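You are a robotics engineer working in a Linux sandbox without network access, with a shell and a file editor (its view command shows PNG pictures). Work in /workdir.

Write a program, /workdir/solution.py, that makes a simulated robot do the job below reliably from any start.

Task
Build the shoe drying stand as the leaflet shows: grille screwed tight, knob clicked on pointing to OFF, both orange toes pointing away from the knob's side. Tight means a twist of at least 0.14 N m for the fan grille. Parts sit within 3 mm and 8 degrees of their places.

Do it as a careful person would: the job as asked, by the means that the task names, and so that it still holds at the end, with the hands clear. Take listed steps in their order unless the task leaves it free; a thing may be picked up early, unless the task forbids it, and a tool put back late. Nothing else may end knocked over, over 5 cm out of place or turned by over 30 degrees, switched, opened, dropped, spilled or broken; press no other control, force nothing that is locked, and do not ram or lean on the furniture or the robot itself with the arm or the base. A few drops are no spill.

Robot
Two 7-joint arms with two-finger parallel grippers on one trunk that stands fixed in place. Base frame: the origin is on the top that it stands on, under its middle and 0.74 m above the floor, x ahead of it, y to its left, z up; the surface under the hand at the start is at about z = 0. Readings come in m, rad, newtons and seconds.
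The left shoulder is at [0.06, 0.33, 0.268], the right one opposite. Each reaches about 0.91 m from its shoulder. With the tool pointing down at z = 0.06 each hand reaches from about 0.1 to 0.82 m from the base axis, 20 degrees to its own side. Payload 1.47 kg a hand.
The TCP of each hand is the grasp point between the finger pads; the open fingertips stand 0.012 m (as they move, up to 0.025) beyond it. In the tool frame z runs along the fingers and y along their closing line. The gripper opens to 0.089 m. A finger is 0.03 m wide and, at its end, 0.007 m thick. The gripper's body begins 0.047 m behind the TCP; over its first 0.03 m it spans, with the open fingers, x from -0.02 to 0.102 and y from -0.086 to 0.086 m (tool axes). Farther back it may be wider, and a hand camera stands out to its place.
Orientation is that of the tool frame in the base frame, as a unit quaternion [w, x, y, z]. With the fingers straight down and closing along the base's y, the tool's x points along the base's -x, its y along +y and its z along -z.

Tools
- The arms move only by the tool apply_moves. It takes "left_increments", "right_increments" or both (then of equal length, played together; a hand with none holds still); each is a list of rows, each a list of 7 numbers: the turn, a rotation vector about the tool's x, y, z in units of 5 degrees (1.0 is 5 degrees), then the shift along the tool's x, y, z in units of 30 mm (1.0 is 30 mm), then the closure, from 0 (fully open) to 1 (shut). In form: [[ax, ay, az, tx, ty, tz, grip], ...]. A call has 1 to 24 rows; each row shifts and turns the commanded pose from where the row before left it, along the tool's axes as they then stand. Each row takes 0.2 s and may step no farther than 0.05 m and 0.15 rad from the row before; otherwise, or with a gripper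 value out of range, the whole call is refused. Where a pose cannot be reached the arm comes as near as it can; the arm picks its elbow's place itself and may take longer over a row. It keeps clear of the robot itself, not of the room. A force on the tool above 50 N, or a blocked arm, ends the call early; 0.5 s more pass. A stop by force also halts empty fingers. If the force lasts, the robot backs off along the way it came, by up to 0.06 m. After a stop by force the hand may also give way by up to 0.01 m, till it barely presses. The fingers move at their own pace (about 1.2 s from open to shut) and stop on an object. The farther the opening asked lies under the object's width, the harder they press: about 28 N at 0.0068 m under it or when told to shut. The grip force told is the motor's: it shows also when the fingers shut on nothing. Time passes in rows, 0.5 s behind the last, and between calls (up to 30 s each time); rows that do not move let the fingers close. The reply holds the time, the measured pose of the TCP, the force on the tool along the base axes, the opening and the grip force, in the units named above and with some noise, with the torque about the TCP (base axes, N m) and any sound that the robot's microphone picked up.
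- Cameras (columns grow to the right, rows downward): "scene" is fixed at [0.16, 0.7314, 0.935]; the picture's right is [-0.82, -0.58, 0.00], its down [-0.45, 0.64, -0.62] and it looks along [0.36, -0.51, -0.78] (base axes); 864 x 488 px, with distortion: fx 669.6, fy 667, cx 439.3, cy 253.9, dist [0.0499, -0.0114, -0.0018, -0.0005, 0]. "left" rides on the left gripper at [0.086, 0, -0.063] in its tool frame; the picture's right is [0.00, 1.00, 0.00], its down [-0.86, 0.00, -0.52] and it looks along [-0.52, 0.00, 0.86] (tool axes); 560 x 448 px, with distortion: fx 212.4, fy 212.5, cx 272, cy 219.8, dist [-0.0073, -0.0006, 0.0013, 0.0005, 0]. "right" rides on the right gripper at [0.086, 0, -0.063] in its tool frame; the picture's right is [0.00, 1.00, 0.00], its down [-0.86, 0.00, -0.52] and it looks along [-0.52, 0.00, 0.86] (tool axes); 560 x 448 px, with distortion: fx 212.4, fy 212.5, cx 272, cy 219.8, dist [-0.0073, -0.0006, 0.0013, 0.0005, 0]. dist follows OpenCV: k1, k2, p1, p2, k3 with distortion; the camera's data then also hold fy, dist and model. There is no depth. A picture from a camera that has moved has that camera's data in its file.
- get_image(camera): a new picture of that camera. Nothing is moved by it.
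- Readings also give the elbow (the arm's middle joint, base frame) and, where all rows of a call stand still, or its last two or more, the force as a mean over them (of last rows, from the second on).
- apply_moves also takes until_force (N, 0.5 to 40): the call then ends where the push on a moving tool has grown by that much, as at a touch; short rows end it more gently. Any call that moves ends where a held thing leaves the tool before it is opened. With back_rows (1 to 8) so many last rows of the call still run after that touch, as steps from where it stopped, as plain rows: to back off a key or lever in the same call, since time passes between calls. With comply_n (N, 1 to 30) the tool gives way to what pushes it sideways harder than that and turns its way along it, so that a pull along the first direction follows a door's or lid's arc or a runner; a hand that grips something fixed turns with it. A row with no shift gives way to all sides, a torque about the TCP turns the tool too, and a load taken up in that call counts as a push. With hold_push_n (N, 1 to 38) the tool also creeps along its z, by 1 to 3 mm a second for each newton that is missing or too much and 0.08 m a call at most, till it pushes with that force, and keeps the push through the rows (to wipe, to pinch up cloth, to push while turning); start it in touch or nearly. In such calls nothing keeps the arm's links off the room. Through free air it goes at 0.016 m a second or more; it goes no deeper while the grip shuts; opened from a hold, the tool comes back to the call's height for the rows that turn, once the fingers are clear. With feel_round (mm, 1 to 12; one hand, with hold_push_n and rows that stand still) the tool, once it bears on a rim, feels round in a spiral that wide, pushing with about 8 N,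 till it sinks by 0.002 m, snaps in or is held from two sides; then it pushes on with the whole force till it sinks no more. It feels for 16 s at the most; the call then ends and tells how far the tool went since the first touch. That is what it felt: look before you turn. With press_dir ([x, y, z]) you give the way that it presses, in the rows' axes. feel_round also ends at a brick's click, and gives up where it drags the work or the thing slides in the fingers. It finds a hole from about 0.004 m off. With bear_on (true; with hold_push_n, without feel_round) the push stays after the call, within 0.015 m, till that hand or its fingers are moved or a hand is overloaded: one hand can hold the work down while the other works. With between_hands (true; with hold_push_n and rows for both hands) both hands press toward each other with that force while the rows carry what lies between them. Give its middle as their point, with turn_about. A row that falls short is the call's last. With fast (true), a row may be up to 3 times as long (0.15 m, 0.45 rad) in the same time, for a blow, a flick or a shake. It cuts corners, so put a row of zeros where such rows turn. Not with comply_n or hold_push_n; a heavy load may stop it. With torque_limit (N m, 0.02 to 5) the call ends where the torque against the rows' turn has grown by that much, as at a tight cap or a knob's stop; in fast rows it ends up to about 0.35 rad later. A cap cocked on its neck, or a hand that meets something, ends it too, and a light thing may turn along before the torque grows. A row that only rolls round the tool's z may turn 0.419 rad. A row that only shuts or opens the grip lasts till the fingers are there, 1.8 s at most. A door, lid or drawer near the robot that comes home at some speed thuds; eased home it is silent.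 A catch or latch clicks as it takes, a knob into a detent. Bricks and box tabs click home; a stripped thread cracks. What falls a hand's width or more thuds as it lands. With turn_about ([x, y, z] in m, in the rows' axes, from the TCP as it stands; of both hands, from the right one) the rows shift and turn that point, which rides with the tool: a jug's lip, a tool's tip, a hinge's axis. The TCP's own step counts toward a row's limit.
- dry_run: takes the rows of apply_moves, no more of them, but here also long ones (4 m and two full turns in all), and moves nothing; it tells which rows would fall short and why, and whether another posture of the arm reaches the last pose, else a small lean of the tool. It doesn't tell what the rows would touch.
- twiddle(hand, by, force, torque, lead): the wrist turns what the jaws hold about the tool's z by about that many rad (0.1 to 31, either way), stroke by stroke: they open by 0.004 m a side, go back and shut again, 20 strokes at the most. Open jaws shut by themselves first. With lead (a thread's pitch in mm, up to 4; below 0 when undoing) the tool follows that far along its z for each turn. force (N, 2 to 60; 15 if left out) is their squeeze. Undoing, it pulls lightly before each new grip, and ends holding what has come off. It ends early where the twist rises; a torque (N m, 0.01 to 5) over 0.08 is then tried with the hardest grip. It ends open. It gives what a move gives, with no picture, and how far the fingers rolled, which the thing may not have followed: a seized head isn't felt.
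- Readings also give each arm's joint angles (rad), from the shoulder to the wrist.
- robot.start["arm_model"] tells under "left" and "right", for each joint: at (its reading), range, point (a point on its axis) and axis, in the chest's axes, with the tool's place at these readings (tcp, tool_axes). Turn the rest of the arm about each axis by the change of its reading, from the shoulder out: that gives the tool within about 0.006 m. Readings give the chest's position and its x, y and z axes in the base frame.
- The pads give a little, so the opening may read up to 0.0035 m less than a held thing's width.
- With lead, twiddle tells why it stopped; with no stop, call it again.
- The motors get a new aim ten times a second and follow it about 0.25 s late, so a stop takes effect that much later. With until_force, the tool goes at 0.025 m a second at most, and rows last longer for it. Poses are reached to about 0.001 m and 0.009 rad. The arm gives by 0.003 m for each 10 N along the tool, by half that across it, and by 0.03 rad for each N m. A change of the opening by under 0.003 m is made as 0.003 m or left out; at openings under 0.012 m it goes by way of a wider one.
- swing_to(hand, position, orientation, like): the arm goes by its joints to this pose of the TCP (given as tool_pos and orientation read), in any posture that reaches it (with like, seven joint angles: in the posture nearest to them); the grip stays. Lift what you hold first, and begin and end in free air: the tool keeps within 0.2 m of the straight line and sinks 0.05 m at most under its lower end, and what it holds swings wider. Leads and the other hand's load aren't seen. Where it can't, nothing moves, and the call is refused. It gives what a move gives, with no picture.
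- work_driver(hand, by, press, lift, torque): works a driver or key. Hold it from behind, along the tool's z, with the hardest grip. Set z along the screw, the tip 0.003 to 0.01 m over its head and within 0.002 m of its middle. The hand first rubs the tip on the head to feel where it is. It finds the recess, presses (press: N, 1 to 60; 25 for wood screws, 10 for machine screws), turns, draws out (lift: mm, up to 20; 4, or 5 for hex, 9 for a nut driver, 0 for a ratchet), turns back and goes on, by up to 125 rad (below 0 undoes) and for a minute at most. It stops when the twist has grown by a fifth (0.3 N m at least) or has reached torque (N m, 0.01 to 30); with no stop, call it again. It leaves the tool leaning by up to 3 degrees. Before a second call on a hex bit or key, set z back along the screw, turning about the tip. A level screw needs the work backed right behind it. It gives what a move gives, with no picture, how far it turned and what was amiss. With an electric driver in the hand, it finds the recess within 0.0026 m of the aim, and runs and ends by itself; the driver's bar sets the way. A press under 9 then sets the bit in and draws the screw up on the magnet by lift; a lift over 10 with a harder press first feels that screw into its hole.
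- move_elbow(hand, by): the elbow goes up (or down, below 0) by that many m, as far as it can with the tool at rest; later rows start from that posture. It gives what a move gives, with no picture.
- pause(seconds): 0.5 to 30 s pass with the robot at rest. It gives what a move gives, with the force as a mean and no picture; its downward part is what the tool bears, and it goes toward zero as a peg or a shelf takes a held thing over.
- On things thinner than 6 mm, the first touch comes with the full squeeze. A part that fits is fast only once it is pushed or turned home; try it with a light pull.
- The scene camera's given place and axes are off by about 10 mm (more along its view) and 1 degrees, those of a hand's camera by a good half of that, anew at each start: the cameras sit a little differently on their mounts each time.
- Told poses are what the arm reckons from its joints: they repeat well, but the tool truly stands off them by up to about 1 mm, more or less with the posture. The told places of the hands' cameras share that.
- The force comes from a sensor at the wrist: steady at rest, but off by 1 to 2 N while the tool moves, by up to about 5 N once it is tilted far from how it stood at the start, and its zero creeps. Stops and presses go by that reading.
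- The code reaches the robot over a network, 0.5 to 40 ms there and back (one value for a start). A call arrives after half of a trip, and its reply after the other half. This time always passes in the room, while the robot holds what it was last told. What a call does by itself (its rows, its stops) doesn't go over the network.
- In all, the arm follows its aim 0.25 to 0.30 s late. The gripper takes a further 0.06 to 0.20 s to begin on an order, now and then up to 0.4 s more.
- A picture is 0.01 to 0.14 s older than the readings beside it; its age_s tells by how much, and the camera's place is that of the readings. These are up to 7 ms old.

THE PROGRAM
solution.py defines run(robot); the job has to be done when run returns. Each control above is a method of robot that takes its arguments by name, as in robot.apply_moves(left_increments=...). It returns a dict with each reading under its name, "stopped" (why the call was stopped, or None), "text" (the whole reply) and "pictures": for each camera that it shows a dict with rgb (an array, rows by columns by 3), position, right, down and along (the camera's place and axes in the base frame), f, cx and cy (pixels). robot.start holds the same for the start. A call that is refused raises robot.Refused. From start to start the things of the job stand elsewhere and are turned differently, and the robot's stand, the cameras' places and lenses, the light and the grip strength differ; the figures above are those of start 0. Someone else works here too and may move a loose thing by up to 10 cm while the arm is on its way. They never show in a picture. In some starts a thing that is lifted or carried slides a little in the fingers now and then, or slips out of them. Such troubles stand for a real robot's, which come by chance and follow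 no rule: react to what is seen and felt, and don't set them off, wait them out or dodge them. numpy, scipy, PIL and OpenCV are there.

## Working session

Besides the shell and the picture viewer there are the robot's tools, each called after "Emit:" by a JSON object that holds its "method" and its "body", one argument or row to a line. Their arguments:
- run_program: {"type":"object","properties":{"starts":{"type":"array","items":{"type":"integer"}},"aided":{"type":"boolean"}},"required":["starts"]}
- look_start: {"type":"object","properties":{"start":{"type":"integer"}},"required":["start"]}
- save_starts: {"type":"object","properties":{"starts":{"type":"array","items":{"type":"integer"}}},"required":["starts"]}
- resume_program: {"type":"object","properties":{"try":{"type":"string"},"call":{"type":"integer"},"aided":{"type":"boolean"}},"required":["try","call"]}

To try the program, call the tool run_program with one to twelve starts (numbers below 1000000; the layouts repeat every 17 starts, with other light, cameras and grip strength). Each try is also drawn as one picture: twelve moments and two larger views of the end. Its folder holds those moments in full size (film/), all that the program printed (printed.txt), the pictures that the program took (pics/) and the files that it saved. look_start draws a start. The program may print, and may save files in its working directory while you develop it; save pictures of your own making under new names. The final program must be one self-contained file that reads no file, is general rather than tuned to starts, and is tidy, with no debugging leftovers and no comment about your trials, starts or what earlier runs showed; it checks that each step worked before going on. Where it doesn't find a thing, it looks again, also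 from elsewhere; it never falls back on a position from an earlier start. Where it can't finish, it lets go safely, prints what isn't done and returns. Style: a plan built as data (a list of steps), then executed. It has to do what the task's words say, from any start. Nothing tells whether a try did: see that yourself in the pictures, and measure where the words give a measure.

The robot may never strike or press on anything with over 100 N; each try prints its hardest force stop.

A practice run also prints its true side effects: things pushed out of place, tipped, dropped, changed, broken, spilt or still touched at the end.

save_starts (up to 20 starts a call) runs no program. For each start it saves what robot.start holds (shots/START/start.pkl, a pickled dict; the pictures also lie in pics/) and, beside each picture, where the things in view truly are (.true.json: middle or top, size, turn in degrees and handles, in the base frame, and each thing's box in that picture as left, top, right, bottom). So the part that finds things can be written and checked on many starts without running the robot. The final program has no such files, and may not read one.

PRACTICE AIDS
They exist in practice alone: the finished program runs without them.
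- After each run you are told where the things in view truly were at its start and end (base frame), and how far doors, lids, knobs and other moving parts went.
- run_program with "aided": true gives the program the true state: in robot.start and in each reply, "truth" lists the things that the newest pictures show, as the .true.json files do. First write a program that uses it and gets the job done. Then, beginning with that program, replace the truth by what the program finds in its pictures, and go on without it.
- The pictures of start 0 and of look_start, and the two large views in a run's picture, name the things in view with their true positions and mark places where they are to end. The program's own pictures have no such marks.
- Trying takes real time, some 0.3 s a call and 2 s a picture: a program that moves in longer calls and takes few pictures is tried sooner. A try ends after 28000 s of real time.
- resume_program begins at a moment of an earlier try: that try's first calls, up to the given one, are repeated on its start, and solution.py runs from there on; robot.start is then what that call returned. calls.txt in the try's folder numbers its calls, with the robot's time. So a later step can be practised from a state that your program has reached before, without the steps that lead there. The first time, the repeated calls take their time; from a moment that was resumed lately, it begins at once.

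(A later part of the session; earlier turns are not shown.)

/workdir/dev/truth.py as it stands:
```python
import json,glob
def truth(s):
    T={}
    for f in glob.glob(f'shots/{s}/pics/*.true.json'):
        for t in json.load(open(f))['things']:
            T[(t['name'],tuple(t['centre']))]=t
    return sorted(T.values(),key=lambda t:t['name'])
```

```bash
cd /workdir && cat src/b_kit.py src/c_arm.py
```

```text
# ---------------------------------------------------------------- the kit (sizes in mm)

@dataclass(eq=False)
class Kind:
    """A kind of thing. Its frame has its origin under the middle of its foot."""
    name: str
    shape: Shape
    colour: str = None
    period: int = 360       # the turn after which it is the same again; 0 if it is round
    pinches: tuple = ()     # (closing axes, point between the pads, width); the first is the one for mounting
    topples: tuple = ()     # turns into the other poses in which it can lie, the easiest to right first
    spots: tuple = ()       # (point, colour) where it shows another colour

    def rests(self):
        """Its poses on a level top, the upright one first."""
        turns = [np.eye(4)] + [turn(*topple) for topple in self.topples]
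        return [shift(z=-apply(pose, np.vstack(self.shape.solids))[:, 2].min()) @ pose for pose in turns]


@dataclass(eq=False)
class Thing:
    kind: Kind
    pose: np.ndarray

    @property
    def middle(self):
        return apply(self.pose, self.kind.shape.middle)

    @property
    def upright(self):
        return self.pose[2, 2] > 0.98


@dataclass(eq=False)
class Seat:
    """Where a part belongs, in the base's frame."""
    name: str
    kind: Kind
    place: tuple
    entry: float            # how far above its place the part meets the seat
    proud: float = 0        # how far above its place it stands till it is screwed or clicked home
    on: "Seat" = None


DECK = 52
REAR, FRONT = [(-62, 45.8), (62, 45.8)], [(-130, -40.5), (130, -40.5)]
HOUSING, SLOT, SHAFT = (0, -32.4), (-71.8, -36.7), (69.8, -45.6)


def base_shape():
    solids = [prism(160, 80, 7, 0, 51.6, 4), drum(27, DECK, 78, HOUSING), prism(9.9, 28.6, 1, DECK, 72.7, 0.3, SLOT),
              drum(3, DECK, 63.7, SHAFT, 12)] + [prism(13.5, 13.5, 4, DECK, 68, 1.5, at) for at in REAR + FRONT]
    marks = [(outline(9.6, 9.6, 2, 68, at), 1) for at in REAR + FRONT]
    marks += [(circle(23.2, 78, HOUSING), 1), (circle(2.5, 74.4, HOUSING, 12), -1), (circle(2.7, 63.7, SHAFT, 12), -1),
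              (outline(9.9, 28.6, 0.3, 72.7, SLOT, 2), -1), (outline(7.6, 26.3, 0.3, 72.7, SLOT, 2), 1)]
    return Shape(solids, marks)


def duct_shape(body):
    return Shape([prism(17, 17, 5.5, 0, body, 0.7), prism(13.4, 13.4, 3.5, body, body + 16, 3)],
                 [(outline(9.5, 9.5, 3, body + 16), 1)])


def nozzle_shape():
    toe = [(-17, 26), (16.6, 26), (45.5, 46.5), (43.5, 58.2), (-6.1, 57.8), (-16.2, 45.1)]
    return Shape([prism(17, 17, 5.5, 0, 26, 0.7), slab(toe, 17, 1.9, "x")],
                 [(outline(11, 1.5, 0.2, 58.1, (0, 5.5 + 8 * i), 2), 1) for i in range(4)])


def both_faces(across, up, half, axis):
    """A dark upright rectangle on two opposite faces."""
    loop = np.array([(half, across[i], up[j]) for i, j in [(0, 0), (1, 0), (1, 1), (0, 1)]], float)
    return [(apply(turn("z", angle + (90 if axis == "y" else 0)), loop), 1) for angle in (0, 180)]


def paddle_shape():
    edge = [(15.7, 26), (25.3, 50.5), (17.7, 73.5), (9, 80)]
    blade = slab(edge + [(-x, z) for x, z in edge[::-1]], 8, 2.4, "y")
    slots = [mark for x in (-10, 0, 10) for mark in both_faces((x - 1.5, x + 1.5), (41.5, 66.5), 8, "y")]
    return Shape([prism(17, 17, 5.5, 0, 25, 0.7), blade], slots)


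def fan_shape():
    return Shape([drum(21, 0, 1.4), drum(20.2, 1.4, 14), drum(7, 14, 34)],
                 [(circle(2.8, 34, steps=12), 1), (circle(7, 34), -1)])


def grille_shape():
    return Shape([drum(30, 0, 22)], [(circle(26.5 - 3 * i, 22), (-1) ** i) for i in range(6)])


def knob_shape():
    return Shape([drum(14, 0, 18)], [(outline(1.3, 4.6, 0.1, 18, (0, 7.5), 2), -1)])


def filter_shape():
    return Shape([prism(6, 25, 1.2, 0, 46, 1.5)], both_faces((-20.4, 20.4), (13.6, 32.3), 6, "x"))


def leaflet_shape():
    lean = turn("x", 62)
    sheet = apply(lean, block((-210, 210), (0, 300), (-2, 0)))
    return Shape([sheet], [(apply(lean, outline(64, 32, 0.1, 0, (100, 44), 2)), 1)])


def fingertip(opening):
    """How far the fingertips stand beyond the TCP."""
    return np.sqrt(55 ** 2 - (opening / 2 - 9) ** 2) - 30


@functools.lru_cache(maxsize=None)
def hand_shape(opening):
    """The gripper with its linkage and wrist, in the tool's frame."""
    y, tip = opening / 2, fingertip(opening)
    solids = [block((-20, 20), (-56, 56), (-47, -150)), block((-60, 38), (-45, 45), (-100, -160)),
              drum(46, -290, -160, steps=12)]
    for side in (1, -1):
        solids += [block((-15, 15), (side * y, side * (y + 7)), (tip, tip - 10)),
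                   block((-16, 16), (side * y, side * (y + 13)), (tip - 7, tip - 42)),
                   np.vstack([block((-12, 12), (side * (y + 1), side * (y + 18)), (tip - 38,)),
                              block((-12, 12), (side * (y + 26),), (tip - 50,)),
                              block((-12, 12), (side * 10, side * (y + 42)), (tip - 70, tip - 78))])]
    return Shape(solids)


def duct(name, body, colour):
    return Kind(name, duct_shape(body), colour, 90,
                pinches=[("xy", (0, 0, body - 12), 34), ("xy", (0, 0, 16), 34)],
                topples=[("x", 90), ("x", 180)], spots=[((0, 0, body + 16), "black")])


BASE = Kind("base", base_shape(), "black", pinches=[("round", (*HOUSING, 68), 53)])
LEAFLET = Kind("leaflet", leaflet_shape(), spots=[
    (apply(turn("x", 62), (x, y, 0)), colour) for x, y, colour in
    [(75, 68, "orange"), (125, 68, "orange"), (49, 28, "blue"), (152, 28, "blue"), (50, 58, "black"),
     (100, 60, "black"), (150, 58, "black"), (15, 45, "light"), (185, 45, "light"), (150, 92, "light")]])
WALL = Kind("wall behind the leaflet", Shape([block((-1500, 1500), (275, 700), (0, 900))]))
COLUMN = Kind("column of the robot", Shape([drum(65, 0, 900, steps=16)]))

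FAN = Kind("fan wheel", fan_shape(), "pale", 0, pinches=[("round", (0, 0, 33), 14), ("round", (0, 0, 7), 42)],
           topples=[("x", 112), ("x", 180)], spots=[((4, 0, 34), "white"), ((-4, 0, 34), "white")])
GRILLE = Kind("grille", grille_shape(), "grey", 0, pinches=[("round", (0, 0, 17), 60)],
              topples=[("x", 90), ("x", 180)])
KNOB = Kind("knob", knob_shape(), "orange", pinches=[("round", (0, 0, 16), 28)], topples=[("x", 90), ("x", 180)])
FILTER = Kind("filter", filter_shape(), "green", 180, pinches=[("x", (0, 0, 38), 12), ("y", (0, 0, 32), 50)],
              topples=[("y", 90), ("x", 90)])
LONG_DUCT = duct("long duct", 80, "grey")
SHORT_DUCT = duct("short duct", 55, "white")
NOZZLE = Kind("nozzle", nozzle_shape(), "orange",
              pinches=[("x", (0, 3, 37), 34), ("y", (0, 14, 45), 62), ("z", (0, 6, 29), 58)],
              topples=[("x", 90), ("x", -121.5), ("y", 90), ("y", -90), ("x", 180)])
PADDLE = Kind("paddle", paddle_shape(), "blue", 180,
              pinches=[("y", (0, 0, 57), 16), ("x", (0, 0, 48), 50), ("xy", (0, 0, 12), 34)],
              topples=[("x", 99.5), ("x", 90), ("y", 80.7), ("x", 180)])
PARTS = {NOZZLE: 2, PADDLE: 2, FILTER: 1, KNOB: 1, LONG_DUCT: 4, GRILLE: 1, SHORT_DUCT: 2, FAN: 1}

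FAN_SEAT = Seat("fan wheel", FAN, (*HOUSING, DECK), entry=24)
GRILLE_SEAT = Seat("grille", GRILLE, (*HOUSING, 71), entry=7, proud=6)
KNOB_SEAT = Seat("knob", KNOB, (*SHAFT, DECK), entry=13, proud=2)
FILTER_SEAT = Seat("filter", FILTER, (*SLOT, DECK), entry=21)
REAR_SEATS = [Seat("rear long duct", LONG_DUCT, (*at, DECK), entry=16) for at in REAR]
FRONT_SEATS = [Seat("front long duct", LONG_DUCT, (*at, DECK), entry=16) for at in FRONT]
SHORT_SEATS = [Seat("short duct", SHORT_DUCT, (*seat.place[:2], DECK + 80), entry=16, on=seat) for seat in REAR_SEATS]
NOZZLE_SEATS = [Seat("nozzle", NOZZLE, (*seat.place[:2], DECK + 135), entry=16, on=seat) for seat in SHORT_SEATS]
PADDLE_SEATS = [Seat("paddle", PADDLE, (*seat.place[:2], DECK + 80), entry=16, on=seat) for seat in FRONT_SEATS]
SEATS = [FAN_SEAT, GRILLE_SEAT, KNOB_SEAT, FILTER_SEAT,
         *REAR_SEATS, *FRONT_SEATS, *SHORT_SEATS, *NOZZLE_SEATS, *PADDLE_SEATS]


# ---------------------------------------------------------------- moving an arm

FULL_OPENING = 0.0889
STRETCH = 0.640
FLIP = turn("x", 180)
RADIUS, AZIMUTH, HEIGHT, ROLL = 0, 1, 2, 5


class Trouble(Exception):
    """Something did not go as planned; the step has to be planned anew from what is seen."""


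class Arm:
    """One arm. Its ways are laid out in polar form about its shoulder:
    radius, azimuth, height, two angles of lean, and the roll of the camera away from outward.
    """

    def __init__(self, robot, hand, readings):
        self.robot, self.hand, self.readings = robot, hand, readings
        self.side = 1 if hand == "left" else -1
        chest = frame(np.array(readings["chest axes"]).T, readings["chest position"])
        self.shoulder = apply(chest, readings["arm_model"][hand]["point"][1])
        self.closure = 0.0

    @property
    def pose(self):
        w, x, y, z = self.readings[self.hand + "_orientation"]
        return frame(Rotation.from_quat([x, y, z, w]).as_matrix(), self.readings[self.hand + "_tool_pos"])

    @property
    def opening(self):
        return self.readings[self.hand + "_opening"]

    @property
    def here(self):
        """The present pose in polar form, with the roll wound as the wrist is."""
        polar = self.polar(self.pose)
        wrist = self.side * np.degrees(self.readings[self.hand + "_joint angles"][6])
        polar[ROLL] = wrist + wrap(polar[ROLL] - wrist)
        return polar

    def polar(self, poses):
        x, y = np.moveaxis(poses[..., :2, 3] - self.shoulder[:2], -1, 0)
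        azimuth = np.arctan2(y, x)
        local = spin(-azimuth[..., None] * [0, 0, 1]) @ poses[..., :3, :3] @ FLIP[:3, :3]
        up = local[..., 2]
        lean = unit(np.cross([0, 0, 1], up)) * np.arccos(np.clip(up[..., 2:], -1, 1))
        rest = spin(-lean) @ local
        roll = np.arctan2(rest[..., 1, 0], rest[..., 0, 0])
        return np.stack([np.hypot(x, y), np.degrees(azimuth), poses[..., 2, 3],
                         np.degrees(lean[..., 0]), np.degrees(lean[..., 1]), np.degrees(roll)], -1)

    def poses(self, polar):
        angle = np.radians(polar)
        result = np.zeros(polar.shape[:-1] + (4, 4))
        result[..., :3, :3] = (spin(angle[..., [AZIMUTH]] * [0, 0, 1]) @ spin(angle[..., 3:] * [1, 1, 0])
                               @ spin(angle[..., [ROLL]] * [0, 0, 1]) @ FLIP[:3, :3])
        result[..., 0, 3] = self.shoulder[0] + polar[..., RADIUS] * np.cos(angle[..., AZIMUTH])
        result[..., 1, 3] = self.shoulder[1] + polar[..., RADIUS] * np.sin(angle[..., AZIMUTH])
        result[..., 2, 3], result[..., 3, 3] = polar[..., HEIGHT], 1
        return result

    @staticmethod
    def wrist_offset(polar):
        """From the TCP to the wrist's centre: outward, sideways, up."""
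        up = spin(np.radians(polar[..., 3:]) * [1, 1, 0])[..., 2]
        return 0.247 * up + 0.076 * unit(up * up[..., :1] - [1, 0, 0])

    def radius_range(self, polar):
        """The least and the greatest radius at which this height and lean can be had."""
        out, across, up = np.moveaxis(self.wrist_offset(polar), -1, 0)
        rise = polar[..., HEIGHT] + up - self.shoulder[2]
        return 0.14 - out, np.sqrt(np.maximum(STRETCH ** 2 - across ** 2 - rise ** 2, 0)) - out

    def within_reach(self, polar):
        result = np.array(polar, float)
        result[..., RADIUS] = np.clip(result[..., RADIUS], *self.radius_range(result))
        return result

    def leg(self, start, end, step=0.04):
        """Polar waypoints from start to end, each no more than a row from the one before."""
        fine = self.within_reach(np.linspace(start, end, 41))
        poses = self.poses(fine)
        moved = np.linalg.norm(np.diff(poses[:, :3, 3], axis=0), axis=1)
        turned = np.linalg.norm(np.diff(poses[:, :3, :3], axis=0), axis=(1, 2)) / np.sqrt(2)
        rows = np.r_[0, np.cumsum(np.maximum(moved / step, turned / 0.125) + 1e-6)]
        marks = np.linspace(0, rows[-1], int(np.ceil(rows[-1])) + 1)[1:]
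        return np.stack([np.interp(marks, rows, column) for column in fine.T], -1)

    def command(self, control, **arguments):
        reply = getattr(self.robot, control)(**arguments)
        self.readings.update(reply)
        return reply

    def rows(self, poses):
        steps = [to_step(inverse(a) @ b) for a, b in zip([self.pose, *poses], poses)]
        return [np.r_[np.degrees(step[3:]) / 5, step[:3] / 0.03, self.closure].tolist() for step in steps]

    def play(self, rows, **options):
        return self.command("apply_moves", **{self.hand + "_increments": rows}, **options)

    def stand(self, count, **options):
        return self.play([[0.0] * 6 + [self.closure]] * count, **options)

    def follow(self, waypoints):
        """Move through free air; being stopped or falling short is trouble."""
        for part in np.array_split(self.poses(waypoints), -(-len(waypoints) // 24)):
            stopped = self.play(self.rows(list(part)))["stopped"]
            distance, angle = gap(self.pose, part[-1])
            if stopped or distance > 0.008 or angle > 1.4:
                raise Trouble(f"the {self.hand} arm did not get there: {stopped or 'it fell short'}")

    def go(self, target, step=0.02, **options):
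        """A short straight move."""
        start = self.pose
        distance, angle = gap(start, target)
        count = min(int(max(distance / step, angle / 7)) + 1, 24)
        return self.play(self.rows([blend(start, target, (i + 1) / count) for i in range(count)]), **options)

    def set_opening(self, width):
        self.closure = float(np.clip(1 - width / FULL_OPENING, 0, 1))
        return self.stand(1)
```

```bash
cd /workdir && cat src/d_sight.py && cat dev/lib.py dev/t_find.py dev/ex_survey.py
```

```text
# ---------------------------------------------------------------- fitting shapes to pictures

ON_TOP = np.array([0.02, 0.02, 0, 0, 0, 0.5])      # how far a pose may be off: shifts (m) and turns (rad)
CAMERA_DOUBT = np.array([0.008] * 3 + [0.012] * 3)


@dataclass(eq=False)
class Camera:
    """What is learnt about a hand's camera: the error of its told place, and how the table looks to it."""
    correction: np.ndarray = field(default_factory=lambda: np.eye(4))
    table_colour: np.ndarray = None


class View:
    """One picture of a hand's camera, freed of the lens's distortion."""

    def __init__(self, picture, arm, camera):
        axes = np.array([picture["right"], picture["down"], picture["along"]]).T
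        self.told = frame(Rotation.from_matrix(axes).as_matrix(), picture["position"])
        self.camera = camera
        self.gripper = Thing(Kind("hand", hand_shape(round(arm.opening / MM)), "black"), arm.pose)
        self.focal = picture["f"]
        self.lens = np.array([[self.focal, 0, picture["cx"]], [0, picture.get("fy", self.focal), picture["cy"]],
                              [0, 0, 1]])
        self.size = picture["rgb"].shape[1::-1]
        maps = cv2.initUndistortRectifyMap(self.lens, np.array(picture.get("dist", np.zeros(5))), None, self.lens,
                                           self.size, cv2.CV_32FC1)
        smooth = cv2.GaussianBlur(np.asarray(picture["rgb"], np.float32), (0, 0), 0.6)
        self.rgb = cv2.remap(smooth, *maps, cv2.INTER_CUBIC, borderMode=cv2.BORDER_REPLICATE).clip(0, 255)
        red, green, blue = cv2.split(self.rgb)
        self.channels = cv2.merge([(red + green + blue) / 3, red - green, (red + green) / 2 - blue])
        self.slopes = {}

    @property
    def pose(self):
        return self.told @ self.camera.correction

    def colours(self):
        """For each named colour, a picture of where it is seen; all are judged against the table's."""
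        relative = (self.rgb + 4) / (self.camera.table_colour + 4)
        red, green, blue = cv2.split(np.log(relative))
        light, redness, blueness = relative.mean(2), red - green, blue - (red + green) / 2
        rough = cv2.morphologyEx(light, cv2.MORPH_GRADIENT, np.ones((5, 5))) > 0.12
        neutral = (abs(redness) < 0.2) & (blueness > -0.25) & (blueness < 0.5)
        bare = neutral & (light > 0.6) & (blueness < 0.16) & ~rough
        table = (abs(redness) < 0.15) & (light > 0.6) & (blueness > -0.35) & (blueness < 0.14)
        masks = {"table": table, "black": light < 0.33, "white": neutral & (light > 0.55) & ~bare,
                 "grey": neutral & (light > 0.25) & (light < 0.85) & (blueness > 0.04) & ~bare,
                 "pale": neutral & (light > 0.15) & ~bare, "light": neutral & (light > 0.65),
                 "orange": redness > 0.35, "blue": (blueness > 0.55) & (redness < -0.25),
                 "green": (redness < -0.2) & (blueness < -0.1)}
        return {name: mask.astype(np.uint8) for name, mask in masks.items()}

    def lens_from(self, pose):
        """The matrix from points in a frame to pixels times depth."""
        return self.lens @ (inverse(self.pose) @ pose)[:3]

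    def project(self, points):
        """The pixels of points, and whether they lie within the picture."""
        local = apply(self.lens_from(np.eye(4)), points)
        pixels = local[..., :2] / np.maximum(local[..., 2:], 0.005)
        return pixels, (local[..., 2] > 0.03) & ((pixels > 6) & (pixels < np.array(self.size) - 7)).all(-1)

    def uncovered(self, things):
        """A picture of where neither these things nor the gripper are seen."""
        mask = np.ones(self.size[::-1], np.uint8)
        for thing in [self.gripper, *things]:
            for solid in thing.kind.shape.solids:
                points = apply(self.lens_from(thing.pose), solid)
                front, behind = points[points[:, 2] > 0.01], points[points[:, 2] <= 0.01, None]
                cut = front + (behind - front) * (front[:, 2:] - 0.01) / (front[:, 2:] - behind[..., 2:])
                points = np.vstack([front, *cut])
                if len(points):
                    cv2.fillConvexPoly(mask, cv2.convexHull((points[:, :2] / points[:, 2:]).round().astype(np.int32)), 0)
        return cv2.erode(mask, np.ones((3, 3)))

    def unhidden(self, points, blockers):
        eye = self.pose[:3, 3]
        rays = points - eye
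        directions, result = unit(rays), np.ones(len(points), bool)
        for thing in [self.gripper, *blockers]:
            shape, to_middle = thing.kind.shape, thing.middle - eye
            if (to_middle @ to_middle - np.maximum(directions @ to_middle, 0) ** 2 < shape.radius ** 2).any():
                result &= shape.hits(apply(inverse(thing.pose), eye), rays @ thing.pose[:3, :3], 0.0015).min(0) > 1
        return result

    def sees(self, points, blockers):
        points = np.atleast_2d(points)
        return self.project(points)[1] & self.unhidden(points, blockers)

    def pixel_size(self, point):
        return np.linalg.norm(point - self.pose[:3, 3]) / self.focal

    def contour(self, thing, blockers, spacing=2.0):
        """Points on the thing's outline and marks that should show, their outward normals in the picture,
        and whether they belong to a mark."""
        shape = thing.kind.shape
        eye = apply(inverse(thing.pose), self.pose[:3, 3])
        starts, ends = shape.points[shape.ends.T]
        toward = unit(starts - eye)
        facing, other_facing = dot(shape.face, toward), dot(shape.other_face, toward)
        edges = np.flatnonzero(np.where(shape.owner < 0, facing < -0.3, facing * other_facing < 0))
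        lengths = np.linalg.norm(toward[edges] - unit(ends[edges] - eye), axis=1) * self.focal
        way = np.r_[0, np.cumsum(lengths)]
        steps = np.arange(spacing / 2, way[-1], spacing)
        index = np.searchsorted(way, steps) - 1
        edges, share = edges[index], (steps - way[index]) / lengths[index]
        along, outward, owner = (ends - starts)[edges], shape.outward[edges], shape.owner[edges]
        local, marked = starts[edges] + along * share[:, None], owner < 0

        entries = shape.hits(eye, local + outward * 0.0006 * ~marked[:, None] - eye)
        entries[owner[~marked], np.flatnonzero(~marked)] = np.inf
        depth = (1 - entries.min(0, initial=np.inf)) * np.linalg.norm(local - eye, axis=1)
        points = apply(thing.pose, local)
        (pixels, onward, outer), inside = self.project(
            apply(thing.pose, np.stack([local, local + unit(along) * 1e-4, local + outward * 1e-4])))
        normals = unit(onward - pixels)[:, ::-1] * [1, -1]
        normals *= np.sign(dot(normals, outer - pixels))[:, None]
        shown = inside[0] & np.where(marked, depth < 0.006, np.isinf(depth))
        shown[shown] = self.unhidden(points[shown], [other for other in blockers if other is not thing])
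        return points[shown], normals[shown], marked[shown]

    def edges_near(self, points, normals, marked, reach):
        """How far along its normal the best edge lies from each point (pixels), and how strong it is."""
        pixels = self.project(points)[0]
        offsets = np.arange(-reach - 1, reach + 1.01, 0.25)
        lines = pixels[:, None] + normals[:, None] * offsets[:, None]
        tangents = normals[:, None, ::-1] * [-1, 1]
        profiles = sum(cv2.remap(self.channels, (lines + side * tangents).astype(np.float32), None, cv2.INTER_CUBIC,
                                 borderMode=cv2.BORDER_REPLICATE) for side in (-1, 0, 1)) / 3
        slopes, offsets = (profiles[:, 6:] - profiles[:, :-6]) / 1.5, offsets[4:-4]
        slopes = np.where(marked[:, None], np.maximum(slopes[..., 0], 0), np.linalg.norm(slopes, axis=2))
        before, here, after = slopes[:, :-2], slopes[:, 1:-1], slopes[:, 2:]
        peaks = here * ((here > before) & (here >= after))
        best = np.arange(len(points)), (peaks * np.exp(-0.5 * (offsets / (0.6 * reach)) ** 2)).argmax(1)
        fine = 0.125 * (before - after)[best] / np.minimum((before - 2 * here + after)[best], -1e-6)
        return offsets[best[1]] + np.clip(fine, -0.25, 0.25), peaks[best]

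    def agreement(self, points, normals, marked, blur):
        """From 0 to 1, how well the picture's slopes at the points agree with edges that have these normals."""
        if blur not in self.slopes:
            smooth = cv2.GaussianBlur(self.channels, (0, 0), 0.7 * blur) if blur > 1 else self.channels
            self.slopes[blur] = [cv2.Scharr(smooth, -1, *order, scale=blur / 32) for order in ((1, 0), (0, 1))]
        pixels = self.project(points)[0].astype(np.float32)
        right, down = (cv2.remap(slope, pixels, None, cv2.INTER_LINEAR) for slope in self.slopes[blur])
        across = right * normals[:, :1] + down * normals[:, 1:]
        share = dot(across, across) / (dot(right, right) + dot(down, down) + 9)
        return share ** 2 * (~marked | (across[..., 0] > 0))

    def evidence(self, thing, blockers, reach):
        """Offsets of the picture's edges from the thing's, their weights, and the change of each
        offset with a shift of its point."""
        points, normals, marked = self.contour(thing, blockers, max(2.0, reach / 2))
        if len(points) < 6:
            return np.zeros(0), np.zeros(0), np.zeros((0, 3)), np.zeros((0, 3))
        offsets, strengths = self.edges_near(points, normals, marked, reach)
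        local = apply(inverse(self.pose), points)
        rates = np.c_[normals, -dot(normals, local[:, :2]) / local[:, 2]] * self.focal / local[:, 2:]
        return offsets, np.clip((strengths - 1.5) / 8, 0, 1), points, rates @ self.pose[:3, :3].T


def leverage(points, rates, pivot):
    return np.c_[rates @ pivot[:3, :3], np.cross(points - pivot[:3, 3], rates) @ pivot[:3, :3]]


def fit(things, views, blockers, reaches, doubt=ON_TOP, pivot=None, calibrate=False):
    """Move the things till their edges lie on those in the pictures, looking ever less far for these.
    With `calibrate`, the cameras' places are corrected too."""
    cameras = list(dict.fromkeys(view.camera for view in views))
    doubts = np.concatenate([doubt] * len(things) + [CAMERA_DOUBT * calibrate] * len(cameras))
    free, moved = np.flatnonzero(doubts), np.zeros(len(doubts))
    for reach in reaches:
        matrix, pull, step = np.zeros((len(doubts), len(doubts))), np.zeros(len(doubts)), np.zeros(len(doubts))
        pivots = [shift(*thing.pose[:3, 3]) if pivot is None else pivot for thing in things]
        for (number, thing), view in itertools.product(enumerate(things), views):
            offsets, weights, points, rates = view.evidence(thing, blockers, reach)
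            weights = weights / (1 + (4 * offsets / reach) ** 2)
            columns = np.r_[6 * number + np.arange(6), 6 * (len(things) + cameras.index(view.camera)) + np.arange(6)]
            slopes = np.c_[leverage(points, rates, pivots[number]), -leverage(points, rates, view.pose)]
            matrix[np.ix_(columns, columns)] += slopes.T @ (slopes * weights[:, None])
            pull[columns] += slopes.T @ (offsets * weights)
        stiffness = 4 / doubts[free] ** 2
        step[free] = np.linalg.solve(matrix[np.ix_(free, free)] + np.diag(stiffness),
                                     pull[free] - stiffness * moved[free])
        moved += step
        changes = [from_step(change) for change in step.reshape(-1, 6)]
        for thing, about, change in zip(things, pivots, changes):
            thing.pose = about @ change @ inverse(about) @ thing.pose
        for camera, change in zip(cameras, changes[len(things):]):
            camera.correction = camera.correction @ change


def support(thing, views, blockers):
    """The share of the thing's edges that the pictures bear out, and on how many points that rests."""
    total = count = 0
    for view in views:
        points, normals, marked = view.contour(thing, blockers)
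        if len(points):
            slack = max(1.0, 0.0006 / view.pixel_size(thing.middle))
            offsets = view.edges_near(points, normals, marked, 2.5 * slack)[0]
            total += view.agreement(points[None], normals, marked, 1)[0] @ np.exp(-(offsets / slack / 1.4) ** 2)
            count += len(points)
    return total / (count + 3), count


# ---------------------------------------------------------------- searching

def probes(kind, rest):
    """Points that should show a certain colour when the thing lies so: (point, colour, weight)."""
    shape = kind.shape
    result = [(apply(rest, np.array(point) * MM), colour, 0.5 / len(kind.spots)) for point, colour in kind.spots]
    if kind.colour is None:
        return result
    cloud = shape.cloud[np.random.default_rng(0).choice(len(shape.cloud), 60)]
    inner = apply(rest, cloud + unit(shape.middle - cloud) * (0.003 + shape.radius / 25))
    result += [(point, kind.colour, 1 / len(inner)) for point in inner]
    hull = ConvexHull(apply(rest, shape.points)[:, :2])
    middle = apply(rest, shape.middle) * [1, 1, 0]
    for ray in circle(1, 0, steps=24):
        rates = np.maximum(hull.equations[:, :2] @ ray[:2], 1e-6)
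        reach = ((0.015 - hull.equations @ [*middle[:2], 1]) / rates).min()
        result.append((middle + ray * reach, "table", 0.5 / 24))
    return result


class Volume:
    """What several pictures say about the colour of each point above an area of the table."""

    def __init__(self, views, known, area, cell):
        self.views, self.cell, self.corner = views, cell, np.array(area[0], float)
        self.counts = tuple(int(n) for n in np.ceil((np.array(area[1]) - self.corner) / cell))
        self.masks = [view.uncovered(known) for view in views]
        self.layers = {}

    def layer(self, height, colour):
        key = round(height / self.cell), colour
        if key not in self.layers:
            cells = np.array([[0, self.cell, self.corner[0]], [self.cell, 0, self.corner[1]],
                              [0, 0, key[0] * self.cell], [0, 0, 1]])
            rows, columns = np.ogrid[:self.counts[0], :self.counts[1]]
            votes, weights = 0.1, 0.4
            for view, mask in zip(self.views, self.masks):
                mapping = view.lens_from(np.eye(4)) @ cells
                depth = (mapping[2, 0] * columns + mapping[2, 1] * rows + mapping[2, 2]).astype(np.float32)
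                seen = cv2.warpPerspective(mask * (1 + view.colours[colour]), mapping, self.counts[::-1],
                                           flags=cv2.WARP_INVERSE_MAP | cv2.INTER_NEAREST)
                weight = (seen > 0) * (depth > 0.03) * np.minimum(0.2 / (depth * depth + 1e-4), 2)
                votes, weights = votes + weight * (seen > 1), weights + weight
            self.layers[key] = votes / weights
        return self.layers[key]

    def likely_poses(self, kind, rest, count):
        """The poses in which the colours fit best, with a score up to 1."""
        points = probes(kind, rest)
        yaws = np.arange(0, period_of(kind, rest) or 1, np.clip(np.degrees(1.5 * self.cell / kind.shape.radius), 5, 15))
        scores = np.zeros((len(yaws), *self.counts), np.float32)
        margin = int(2 * kind.shape.radius / self.cell) + 8
        for point, colour, weight in points:
            layer = np.pad(self.layer(point[2], colour) * weight, margin)
            for score, yaw in zip(scores, yaws):
                i, j = (apply(turn("z", yaw), point)[:2] / self.cell).round().astype(int) + margin
                score += layer[i:i + self.counts[0], j:j + self.counts[1]]
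        best = scores.max(0) / sum(weight for *_, weight in points)
        peaks = np.argwhere(best == ndimage.maximum_filter(best, 7))
        peaks = sorted(map(tuple, peaks), key=lambda peak: -best[peak])[:count]
        return [(best[i, j], shift(*(self.corner + np.array([i, j]) * self.cell))
                 @ turn("z", yaws[scores[:, i, j].argmax()]) @ rest) for i, j in peaks]


def best_views(thing, views, blockers, count):
    """The views that show the thing largest and least hidden."""
    points = apply(thing.pose, thing.kind.shape.cloud[:: len(thing.kind.shape.cloud) // 12])
    others = [other for other in blockers if other is not thing]
    merit = {view: view.sees(points, others).mean() ** 2 / view.pixel_size(thing.middle) for view in views}
    return sorted((view for view in views if merit[view] > 0), key=merit.get, reverse=True)[:count]


def turned(thing, degrees):
    """The thing turned about the upright through its middle."""
    return Thing(thing.kind, shift(*thing.middle) @ turn("z", degrees) @ shift(*-thing.middle) @ thing.pose)


def period_of(kind, pose):
    return kind.period if abs(pose[2, 2]) > 0.98 else 360


def settle(rough, views, known):
    """From a rough pose, try all turns and small shifts, and fit the best few; give the winner and its support."""
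    views = best_views(rough, views, known, 5)
    if not views:
        return rough, 0.0
    step = max(0.002, rough.kind.shape.radius / 28)
    span = round(min(rough.kind.shape.radius / 2, 0.03) / step)
    offsets = block(range(-span, span + 1), range(-span, span + 1), [0]) * step
    offsets = offsets[np.linalg.norm(offsets, axis=1) < (span + 0.5) * step]
    blurs = [max(1, round(step / view.pixel_size(rough.middle))) for view in views]
    near = [other for other in known if other.kind.shape.radius > 0.1]
    trials = [turned(rough, angle) for angle in range(0, period_of(rough.kind, rough.pose) or 1, 10)]
    scores = []
    for trial in trials:
        contours = [view.contour(trial, near, 2.5 * blur) for view, blur in zip(views, blurs)]
        total = sum(view.agreement(points + offsets[:, None], normals, marked, blur).sum(1)
                    for view, blur, (points, normals, marked) in zip(views, blurs, contours) if len(points))
        trial.pose = shift(*offsets[np.argmax(total)]) @ trial.pose
        scores.append(np.max(total) / (sum(len(points) for points, *_ in contours) + 3))
    peaks = np.flatnonzero(scores == ndimage.maximum_filter1d(scores, 5, mode="wrap"))
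    trials = [trials[i] for i in sorted(peaks, key=lambda i: -scores[i])[:3]]
    reaches = np.geomspace(3 * max(blurs), 2.5, 2 + max(blurs))
    for trial in trials:
        fit([trial], views, known, reaches)
    supports = [support(trial, views, known)[0] for trial in trials]
    return trials[np.argmax(supports)], max(supports)


def overlap(one, other):
    """Whether a good part of one thing would lie within the other."""
    inner = (one.kind.shape.cloud[::5] + one.kind.shape.middle) / 2
    return (other.kind.shape.distance(apply(inverse(other.pose) @ one.pose, inner)) < 0).mean() > 0.15


def search(kind, count, rests, views, known, area):
    """Up to so many things of a kind, other than the known ones."""
    volume = Volume(views, known, area, 0.008 if kind.shape.radius > 0.1 else 0.004)
    seeds = sorted((seed for rest in rests for seed in volume.likely_poses(kind, rest, count + 3)),
                   key=lambda seed: -seed[0])
    found = {}
    for colour_score, pose in seeds:
        if colour_score < 0.55 or sum(score > 0.6 for score in found.values()) >= count:
            break
        thing, score = settle(Thing(kind, pose), views, known)
        rivals = [other for other in found if overlap(thing, other) or overlap(other, thing)]
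        if score > max([0.36] + [found[other] for other in rivals]) and not any(overlap(thing, k) for k in known):
            found = {other: found[other] for other in found if other not in rivals} | {thing: score}
    return sorted(found, key=found.get, reverse=True)[:count]
import sys,glob,pickle,json,time,os;sys.path.insert(0,'/workdir/dev')
import u
from truth import truth
for _f in sorted(glob.glob('/workdir/src/*.py')): exec(compile(open(_f).read(),_f,'exec'))
np.set_printoptions(suppress=True,precision=2,linewidth=170)
KIND={'drying stand base':BASE,'long air duct':LONG_DUCT,'short air duct':SHORT_DUCT,'shoe nozzle':NOZZLE,'glove paddle':PADDLE,'odor filter':FILTER,'timer knob':KNOB,'fan grille':GRILLE,'fan wheel':FAN}
def true_things(s):
    return [Thing(KIND[t['name']],shift(*t['centre'][:2])@turn('z',t['yaw'])@shift(0,-0.0145 if t['name']=='shoe nozzle' else 0)) for t in truth(s%17)]
def load_survey(s,mounts=None):
    d=glob.glob(f'/workdir/runs/01[012]_start{s}')[0];L=pickle.load(open(d+'/log.pkl','rb'));st=L[0]['start']
    fs=[f for f in sorted(glob.glob(d+'/pics/*.png')) if not f.split('/')[-1].startswith('000') and 'scene' not in f]
    C={h:Camera(mounts[h].copy() if mounts else np.eye(4)) for h in HANDS};V=[]
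    for f,l in zip(fs,[l for l in L if l['tag']=='view']):
        V.append(View({**l['pic'],'rgb':cv2.imread(f)[:,:,::-1]},Arm(None,l['hand'],{**st,**l['read']}),C[l['hand']]))
    for c in C.values(): c.table_colour=np.median(np.vstack([v.rgb[:220:4,::4].reshape(-1,3) for v in V if v.camera is c]),0)
    return V
def draw(v,things,z=2,g=0.8):
    im=cv2.resize(u.gam(v.rgb.clip(0,255),g),None,fx=z,fy=z,interpolation=cv2.INTER_CUBIC)
    for t in things:
        o,w,p,_=v.evidence(t,things,3)
        for q,oo,ww in zip(v.project(p)[0],o,w): cv2.circle(im,tuple(int(x) for x in (q+.5)*z),1 if z>1 else 0,(0,255,0) if abs(oo)<1 and ww>.1 else (255,0,0),-1)
    return im
def perr(a,b):
    p=a.kind.period;return np.r_[(a.pose[:2,3]-b.pose[:2,3])*1000,wrap(heading(a.pose)-heading(b.pose),p) if p else 0]
exec(open('/workdir/dev/lib.py').read())
out={};ims=[]
for s in range(17,34):
    T=true_things(s);t1=time.time();V=load_survey(s);A=((0.05,-.8),(1.1,.9))
    known=search(BASE,1,[np.eye(4)],V,[],A);e0=perr(known[0],T[0])
    fit(known,V,known,(10,8,6,4,3),calibrate=True);known=[settle(known[0],V,[])[0]];fit(known,V,known,(4,3,2.5),calibrate=True);t2=time.time()
    known+=search(LEAFLET,1,[np.eye(4)],V,known,A);t3=time.time()
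    for k,n in PARTS.items():
        f=search(k,n,k.rests[:1],V,known,((0.05,-.65),(1.05,.65)));known+=f
        if len(f)<n: print('missing',k.name)
    t4=time.time();P=[known[0]]+known[2:];fit(P,V,known,(3,2.5,2),calibrate=True)
    E=np.array([perr(t,min([o for o in T if o.kind is t.kind],key=lambda o:np.linalg.norm(perr(t,o)[:2]))) for t in P])
    print(s,np.diff([t1,t2,t3,t4,time.time()]).round(1),'base0',e0,len(known),'max',np.abs(E).max(0),P[np.abs(E[:,2]).argmax()].kind.name,'rms',np.sqrt((E[:,:2]**2).mean()).round(2))
    lay=Volume(V,known,((-.1,-.9),(1.2,.9)),.01).layer(0,'table');ims.append(cv2.resize((lay[::-1,::-1]*255).astype(np.uint8),None,fx=2,fy=2)[...,None].repeat(3,2))
    out[s]=dict(leaflet=known[1].pose,table=lay)
pickle.dump(out,open('dev/room.pkl','wb'));u.save('pics/m.jpg',u.grid(ims,5))

import pickle
def run(robot):
    R=dict(robot.start); arms={h:Arm(robot,h,R) for h in HANDS}; log=[]
    def snap(a,tag):
        r=a.command('get_image',camera=a.hand); p=dict(r['pictures'][a.hand]); p.pop('rgb')
        log.append(dict(tag=tag,hand=a.hand,pic=p,read={k:v for k,v in R.items() if k.startswith(('left','right'))}))
    def to(a,r,az,z,roll):
        t=np.array([r,az*a.side,z,0,0,roll*a.side],float)
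        try: a.follow(a.leg(a.here,t))
        except Trouble as e: print(a.hand,t,e,a.here.round(2))
        log.append(dict(tag='at',hand=a.hand,t=t,here=a.here,q=R[a.hand+'_joint angles'],elbow=R[a.hand+'_elbow']))
    l,r=arms['left'],arms['right']
    log.append(dict(tag='start',start={k:v for k,v in robot.start.items() if k!='pictures'}))
    to(r,0.28,-10,0.36,-140); to(r,0.28,60,0.36,-140)
    for a in (l,r):
        for pose in [(0.40,-25,0.34,-150),(0.40,-15,0.34,-90),(0.38,-15,0.34,-10),(0.40,-35,0.34,60),(0.44,-35,0.34,145),(0.56,-35,0.33,100),(0.56,-30,0.33,-140)]:
            to(a,*pose); snap(a,'view')
        to(a,0.28,-10,0.36,-100); to(a,0.28,60,0.36,-100)
    robot.get_image(camera='scene')
    pickle.dump(log,open('log.pkl','wb'))
```

```bash
cd /workdir && cat dev/ex_base.py dev/truth.py dev/u.py dev/layouts.py; ls runs; tail -50 runs/012_start33/printed.txt 2>/dev/null | head -50; ls runs/010_start17 runs/010_start17/film
```

```text
import numpy as np, os, sys, time, pickle
from scipy.spatial.transform import Rotation as Rot
def q2R(q): return Rot.from_quat([q[1],q[2],q[3],q[0]]).as_matrix()
def R2q(R):
    q=Rot.from_matrix(R).as_quat(); return [float(q[3]),float(q[0]),float(q[1]),float(q[2])]
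DOWN=np.array([[-1,0,0],[0,1,0],[0,0,-1.]])
def Rz(a): return Rot.from_euler('z',a,degrees=True).as_matrix()
def Ry(a): return Rot.from_euler('y',a,degrees=True).as_matrix()
def Rx(a): return Rot.from_euler('x',a,degrees=True).as_matrix()
class H:
    def __init__(s,robot):
        s.r=robot; s.last=dict(robot.start); s.grip={'left':0.,'right':0.}
    def pose(s,h): return np.array(s.last[h+'_tool_pos']),q2R(s.last[h+'_orientation'])
    def upd(s,r):
        s.last.update({k:v for k,v in r.items() if k!='pictures'}); return r
    def rows(s,h,p,R,step=0.045,astep=0.14,n=1):
        p0,R0=s.pose(h); rv=Rot.from_matrix(R0.T@R).as_rotvec()
        n=max(n,int(np.ceil(np.linalg.norm(p-p0)/step)),int(np.ceil(np.linalg.norm(rv)/astep)))
        rows=[];Rc=R0
        for i in range(n):
            rows.append([*(np.degrees(rv/n)/5),*(Rc.T@(p-p0)/n/0.03),s.grip[h]]); Rc=Rc@Rot.from_rotvec(rv/n).as_matrix()
        return [[float(x) for x in r] for r in rows]
    def move(s,h,p,R=None,step=0.045,**kw):
        p=np.array(p,float)
        if R is None: R=s.pose(h)[1]
        rows=s.rows(h,p,R,step)
        for i in range(0,len(rows),24):
            r=s.upd(s.r.apply_moves(**{h+'_increments':rows[i:i+24]},**kw))
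            if r['stopped']: print('stopped',r['stopped']);break
        pp,RR=s.pose(h)
        s.err=(np.round((pp-p)*1000,1),np.round(np.degrees(Rot.from_matrix(RR@R.T).as_rotvec()),2))
        return r
    def setgrip(s,h,g,**kw):
        s.grip[h]=g
        return s.upd(s.r.apply_moves(**{h+'_increments':[[0,0,0,0,0,0,g]]},**kw))
    def pic(s,c): return s.r.get_image(camera=c)
STD=('clock','left_','right_','chest','left joints','right joints')
def show(tag,r,hd='left'):
    extra=[l for l in r['text'].split('\n') if not l.startswith(STD)]
    print(f"{tag} t={r['clock']} p={r[hd+'_tool_pos']} F={r[hd+'_ft_force']} M={r[hd+'_torque']} w={r[hd+'_opening']} gf={r[hd+'_grip_force']} q7={r[hd+'_joint angles'][6]}",extra)
def near(T,name,xy): return min([t for t in T if t['name']==name],key=lambda t:np.hypot(t['centre'][0]-xy[0],t['centre'][1]-xy[1]))
def pick(h,t,psi,z,w,off=(0,0),hd='left',zc=0.2):
    x,y=np.array(t['centre'][:2])+(Rz(t['yaw'])@[*off,0])[:2]; R=Rz(psi)@DOWN
    h.grip[hd]=1-w/0.0889
    h.move(hd,[x,y,zc],R); h.move(hd,[x,y,z+0.03],R); h.move(hd,[x,y,z],R,step=0.02)
    h.setgrip(hd,1); h.move(hd,[x,y,zc],R)
def onbase(x,y): return (np.array([0.504,0.044,0])+Rz(-96.9)@[x,y,0])[:2]
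def still(h,n=3,hd='left',**kw): return h.upd(h.r.apply_moves(**{hd+'_increments':[[0,0,0,0,0,0,h.grip[hd]]]*n},**kw))
def tr(h,name,xy,hd='left'):
    r=h.pic(hd); t=near(r['truth'],name,xy); c=Rz(96.9)@(np.array(t['centre'])-[0.504,0.044,0]); print('   TRUE',name,np.round(c*1000,1),t['yaw'],t['tilt'],t['foot_top_z'],{k:v for k,v in t.items() if k not in('name','centre','size','yaw','tilt','foot_top_z','box')})
BASE=[0.501,0.045,-96.9]
def onbase(x,y): return (np.array([*BASE[:2],0])+Rz(BASE[2])@[x,y,0])[:2]
def tr(h,name,xy,hd='left'):
    r=h.pic(hd); b=near(r['truth'],'drying stand base',(0,0)); BASE[:2]=b['centre'][:2]
    t=min([t for t in r['truth'] if t['name']==name],key=lambda t:np.hypot(t['centre'][0]-xy[0],t['centre'][1]-xy[1])); c=Rz(96.9)@(np.array(t['centre'])-[*BASE[:2],0]); print('   TRUE',name,np.round(c*1000,1),t['yaw'],t['tilt'],t['foot_top_z'],'base',BASE[:2],b['yaw'])
def show(tag,r,hd='left'):
    extra=[l[:110] for l in r['text'].split('\n') if not l.startswith(STD)]
    print(f"{tag} p={r[hd+'_tool_pos']} F={r[hd+'_ft_force']} M={r[hd+'_torque']}",extra)
def dz(h,mm,hd='left',**kw):
    n=max(1,int(abs(mm)/3)); return h.upd(h.r.apply_moves(**{hd+'_increments':[[0,0,0,0,0,-mm/30/n,h.grip[hd]]]*n},**kw))
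import json,glob
def truth(s):
    T={}
    for f in glob.glob(f'shots/{s}/pics/*.true.json'):
        for t in json.load(open(f))['things']:
            T[(t['name'],tuple(t['centre']))]=t
    return sorted(T.values(),key=lambda t:t['name'])
import numpy as np,cv2,pickle,json,glob
def grid(ims,cols):
    h=max(i.shape[0] for i in ims);w=max(i.shape[1] for i in ims)
    ims=[cv2.copyMakeBorder(i,0,h-i.shape[0],0,w-i.shape[1],0) for i in ims]
    while len(ims)%cols: ims.append(ims[0]*0)
    return np.vstack([np.hstack(ims[i:i+cols]) for i in range(0,len(ims),cols)])
def save(f,im): cv2.imwrite(f,np.ascontiguousarray(im[:,:,::-1]))
def gam(im,g=0.6): return (255*(im/255.)**g).astype(np.uint8)
from scipy.spatial.transform import Rotation as Rot
def loadpic(f):
    d=json.load(open(f[:-4]+'.json'));d['rgb']=cv2.imread(f)[:,:,::-1].copy();return d
def SE(R=np.eye(3),p=(0,0,0)):
    T=np.eye(4);T[:3,:3]=R;T[:3,3]=p;return T
def tw(x): return SE(Rot.from_rotvec(x[3:6]).as_matrix(),x[:3])
def camT(p): return SE(Rot.from_matrix(np.array([p['right'],p['down'],p['along']]).T).as_matrix(),p['position'])
def KK(p): return np.array([[p['f'],0,p['cx']],[0,p['fy'],p['cy']],[0,0,1.]]),np.array(p['dist'],float)
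def proj(p,T,X):
    Xc=(X-T[:3,3])@T[:3,:3];K,d=KK(p)
    return cv2.projectPoints(Xc.reshape(-1,3),np.zeros(3),np.zeros(3),K,d)[0].reshape(X.shape[:-1]+(2,))
def rect(p,T,F,xr,yr,res):
    x,y=np.meshgrid(np.arange(xr[0],xr[1]+res/2,res),np.arange(yr[1],yr[0]-res/2,-res))
    X=np.stack([x,y,0*x],-1)@F[:3,:3].T+F[:3,3]
    uv=proj(p,T,X).astype(np.float32)
    return cv2.remap(p['rgb'],uv[...,0],uv[...,1],cv2.INTER_CUBIC)
import sys;sys.path.insert(0,'dev')
import u,pickle,numpy as np,cv2
from truth import truth
ims=[]
for s in range(17):
    d=pickle.load(open(f'shots/{s}/start.pkl','rb'))
    im=np.full((400,480,3),235,np.uint8);P=lambda x,y:(int(240-y*280),int(380-(x+0.2)*280))
    for sy in(.33,-.33):
        cv2.circle(im,P(.06,sy),4,(0,0,0),-1);cv2.circle(im,P(.06,sy),int(.70*280),(180,180,180),1)
    for h in('left','right'): cv2.drawMarker(im,P(*d[h+'_tool_pos'][:2]),(255,0,255),0,8)
    col={'drying stand base':(40,40,40),'long air duct':(110,110,110),'short air duct':(255,255,255),'shoe nozzle':(255,120,0),'glove paddle':(0,80,255),'odor filter':(0,160,0),'timer knob':(255,0,0),'fan grille':(150,0,150),'fan wheel':(0,200,200)}
    for t in truth(s):
        a=np.radians(t['yaw']);R=np.array([[np.cos(a),-np.sin(a)],[np.sin(a),np.cos(a)]]);c=np.array(t['centre'][:2]);sx,sy=t['size'][:2]
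        q=np.array([P(*(c+R@[i*sx/2,j*sy/2])) for i,j in[(1,1),(-1,1),(-1,-1),(1,-1)]])
        if t['name'] in col: cv2.fillPoly(im,[q],col[t['name']]);cv2.polylines(im,[q],True,(0,0,0))
        else: cv2.polylines(im,[q],True,(0,120,0))
        if t['name'].startswith('drying'): cv2.line(im,P(*c),P(*(c+R@[0,.08])),(255,255,0),2)
    cv2.putText(im,str(s),(5,20),0,.7,(255,0,0),2);cv2.rectangle(im,(0,0),(479,399),(0,0,0));ims.append(im)
u.save('pics/layA.png',u.grid(ims[:9],3));u.save('pics/layB.png',u.grid(ims[9:],3))
002_start13
003_start0
004_start0
005_start0
006_start0
007_start0
008_start0
009_start0
010_start17
010_start24
010_start28
011_start18
011_start19
011_start20
011_start21
011_start22
011_start23
011_start25
012_start26
012_start27
012_start29
012_start30
012_start31
012_start32
012_start33
runs/010_start17:
calls.txt
film
film.png
log.pkl
pics
printed.txt
solution.py

runs/010_start17/film:
00_0s.png
01_5s.png
02_11s.png
03_18s.png
04_26s.png
05_31s.png
06_37s.png
07_42s.png
08_51s.png
09_57s.png
10_60s.png
11_60s.png
```

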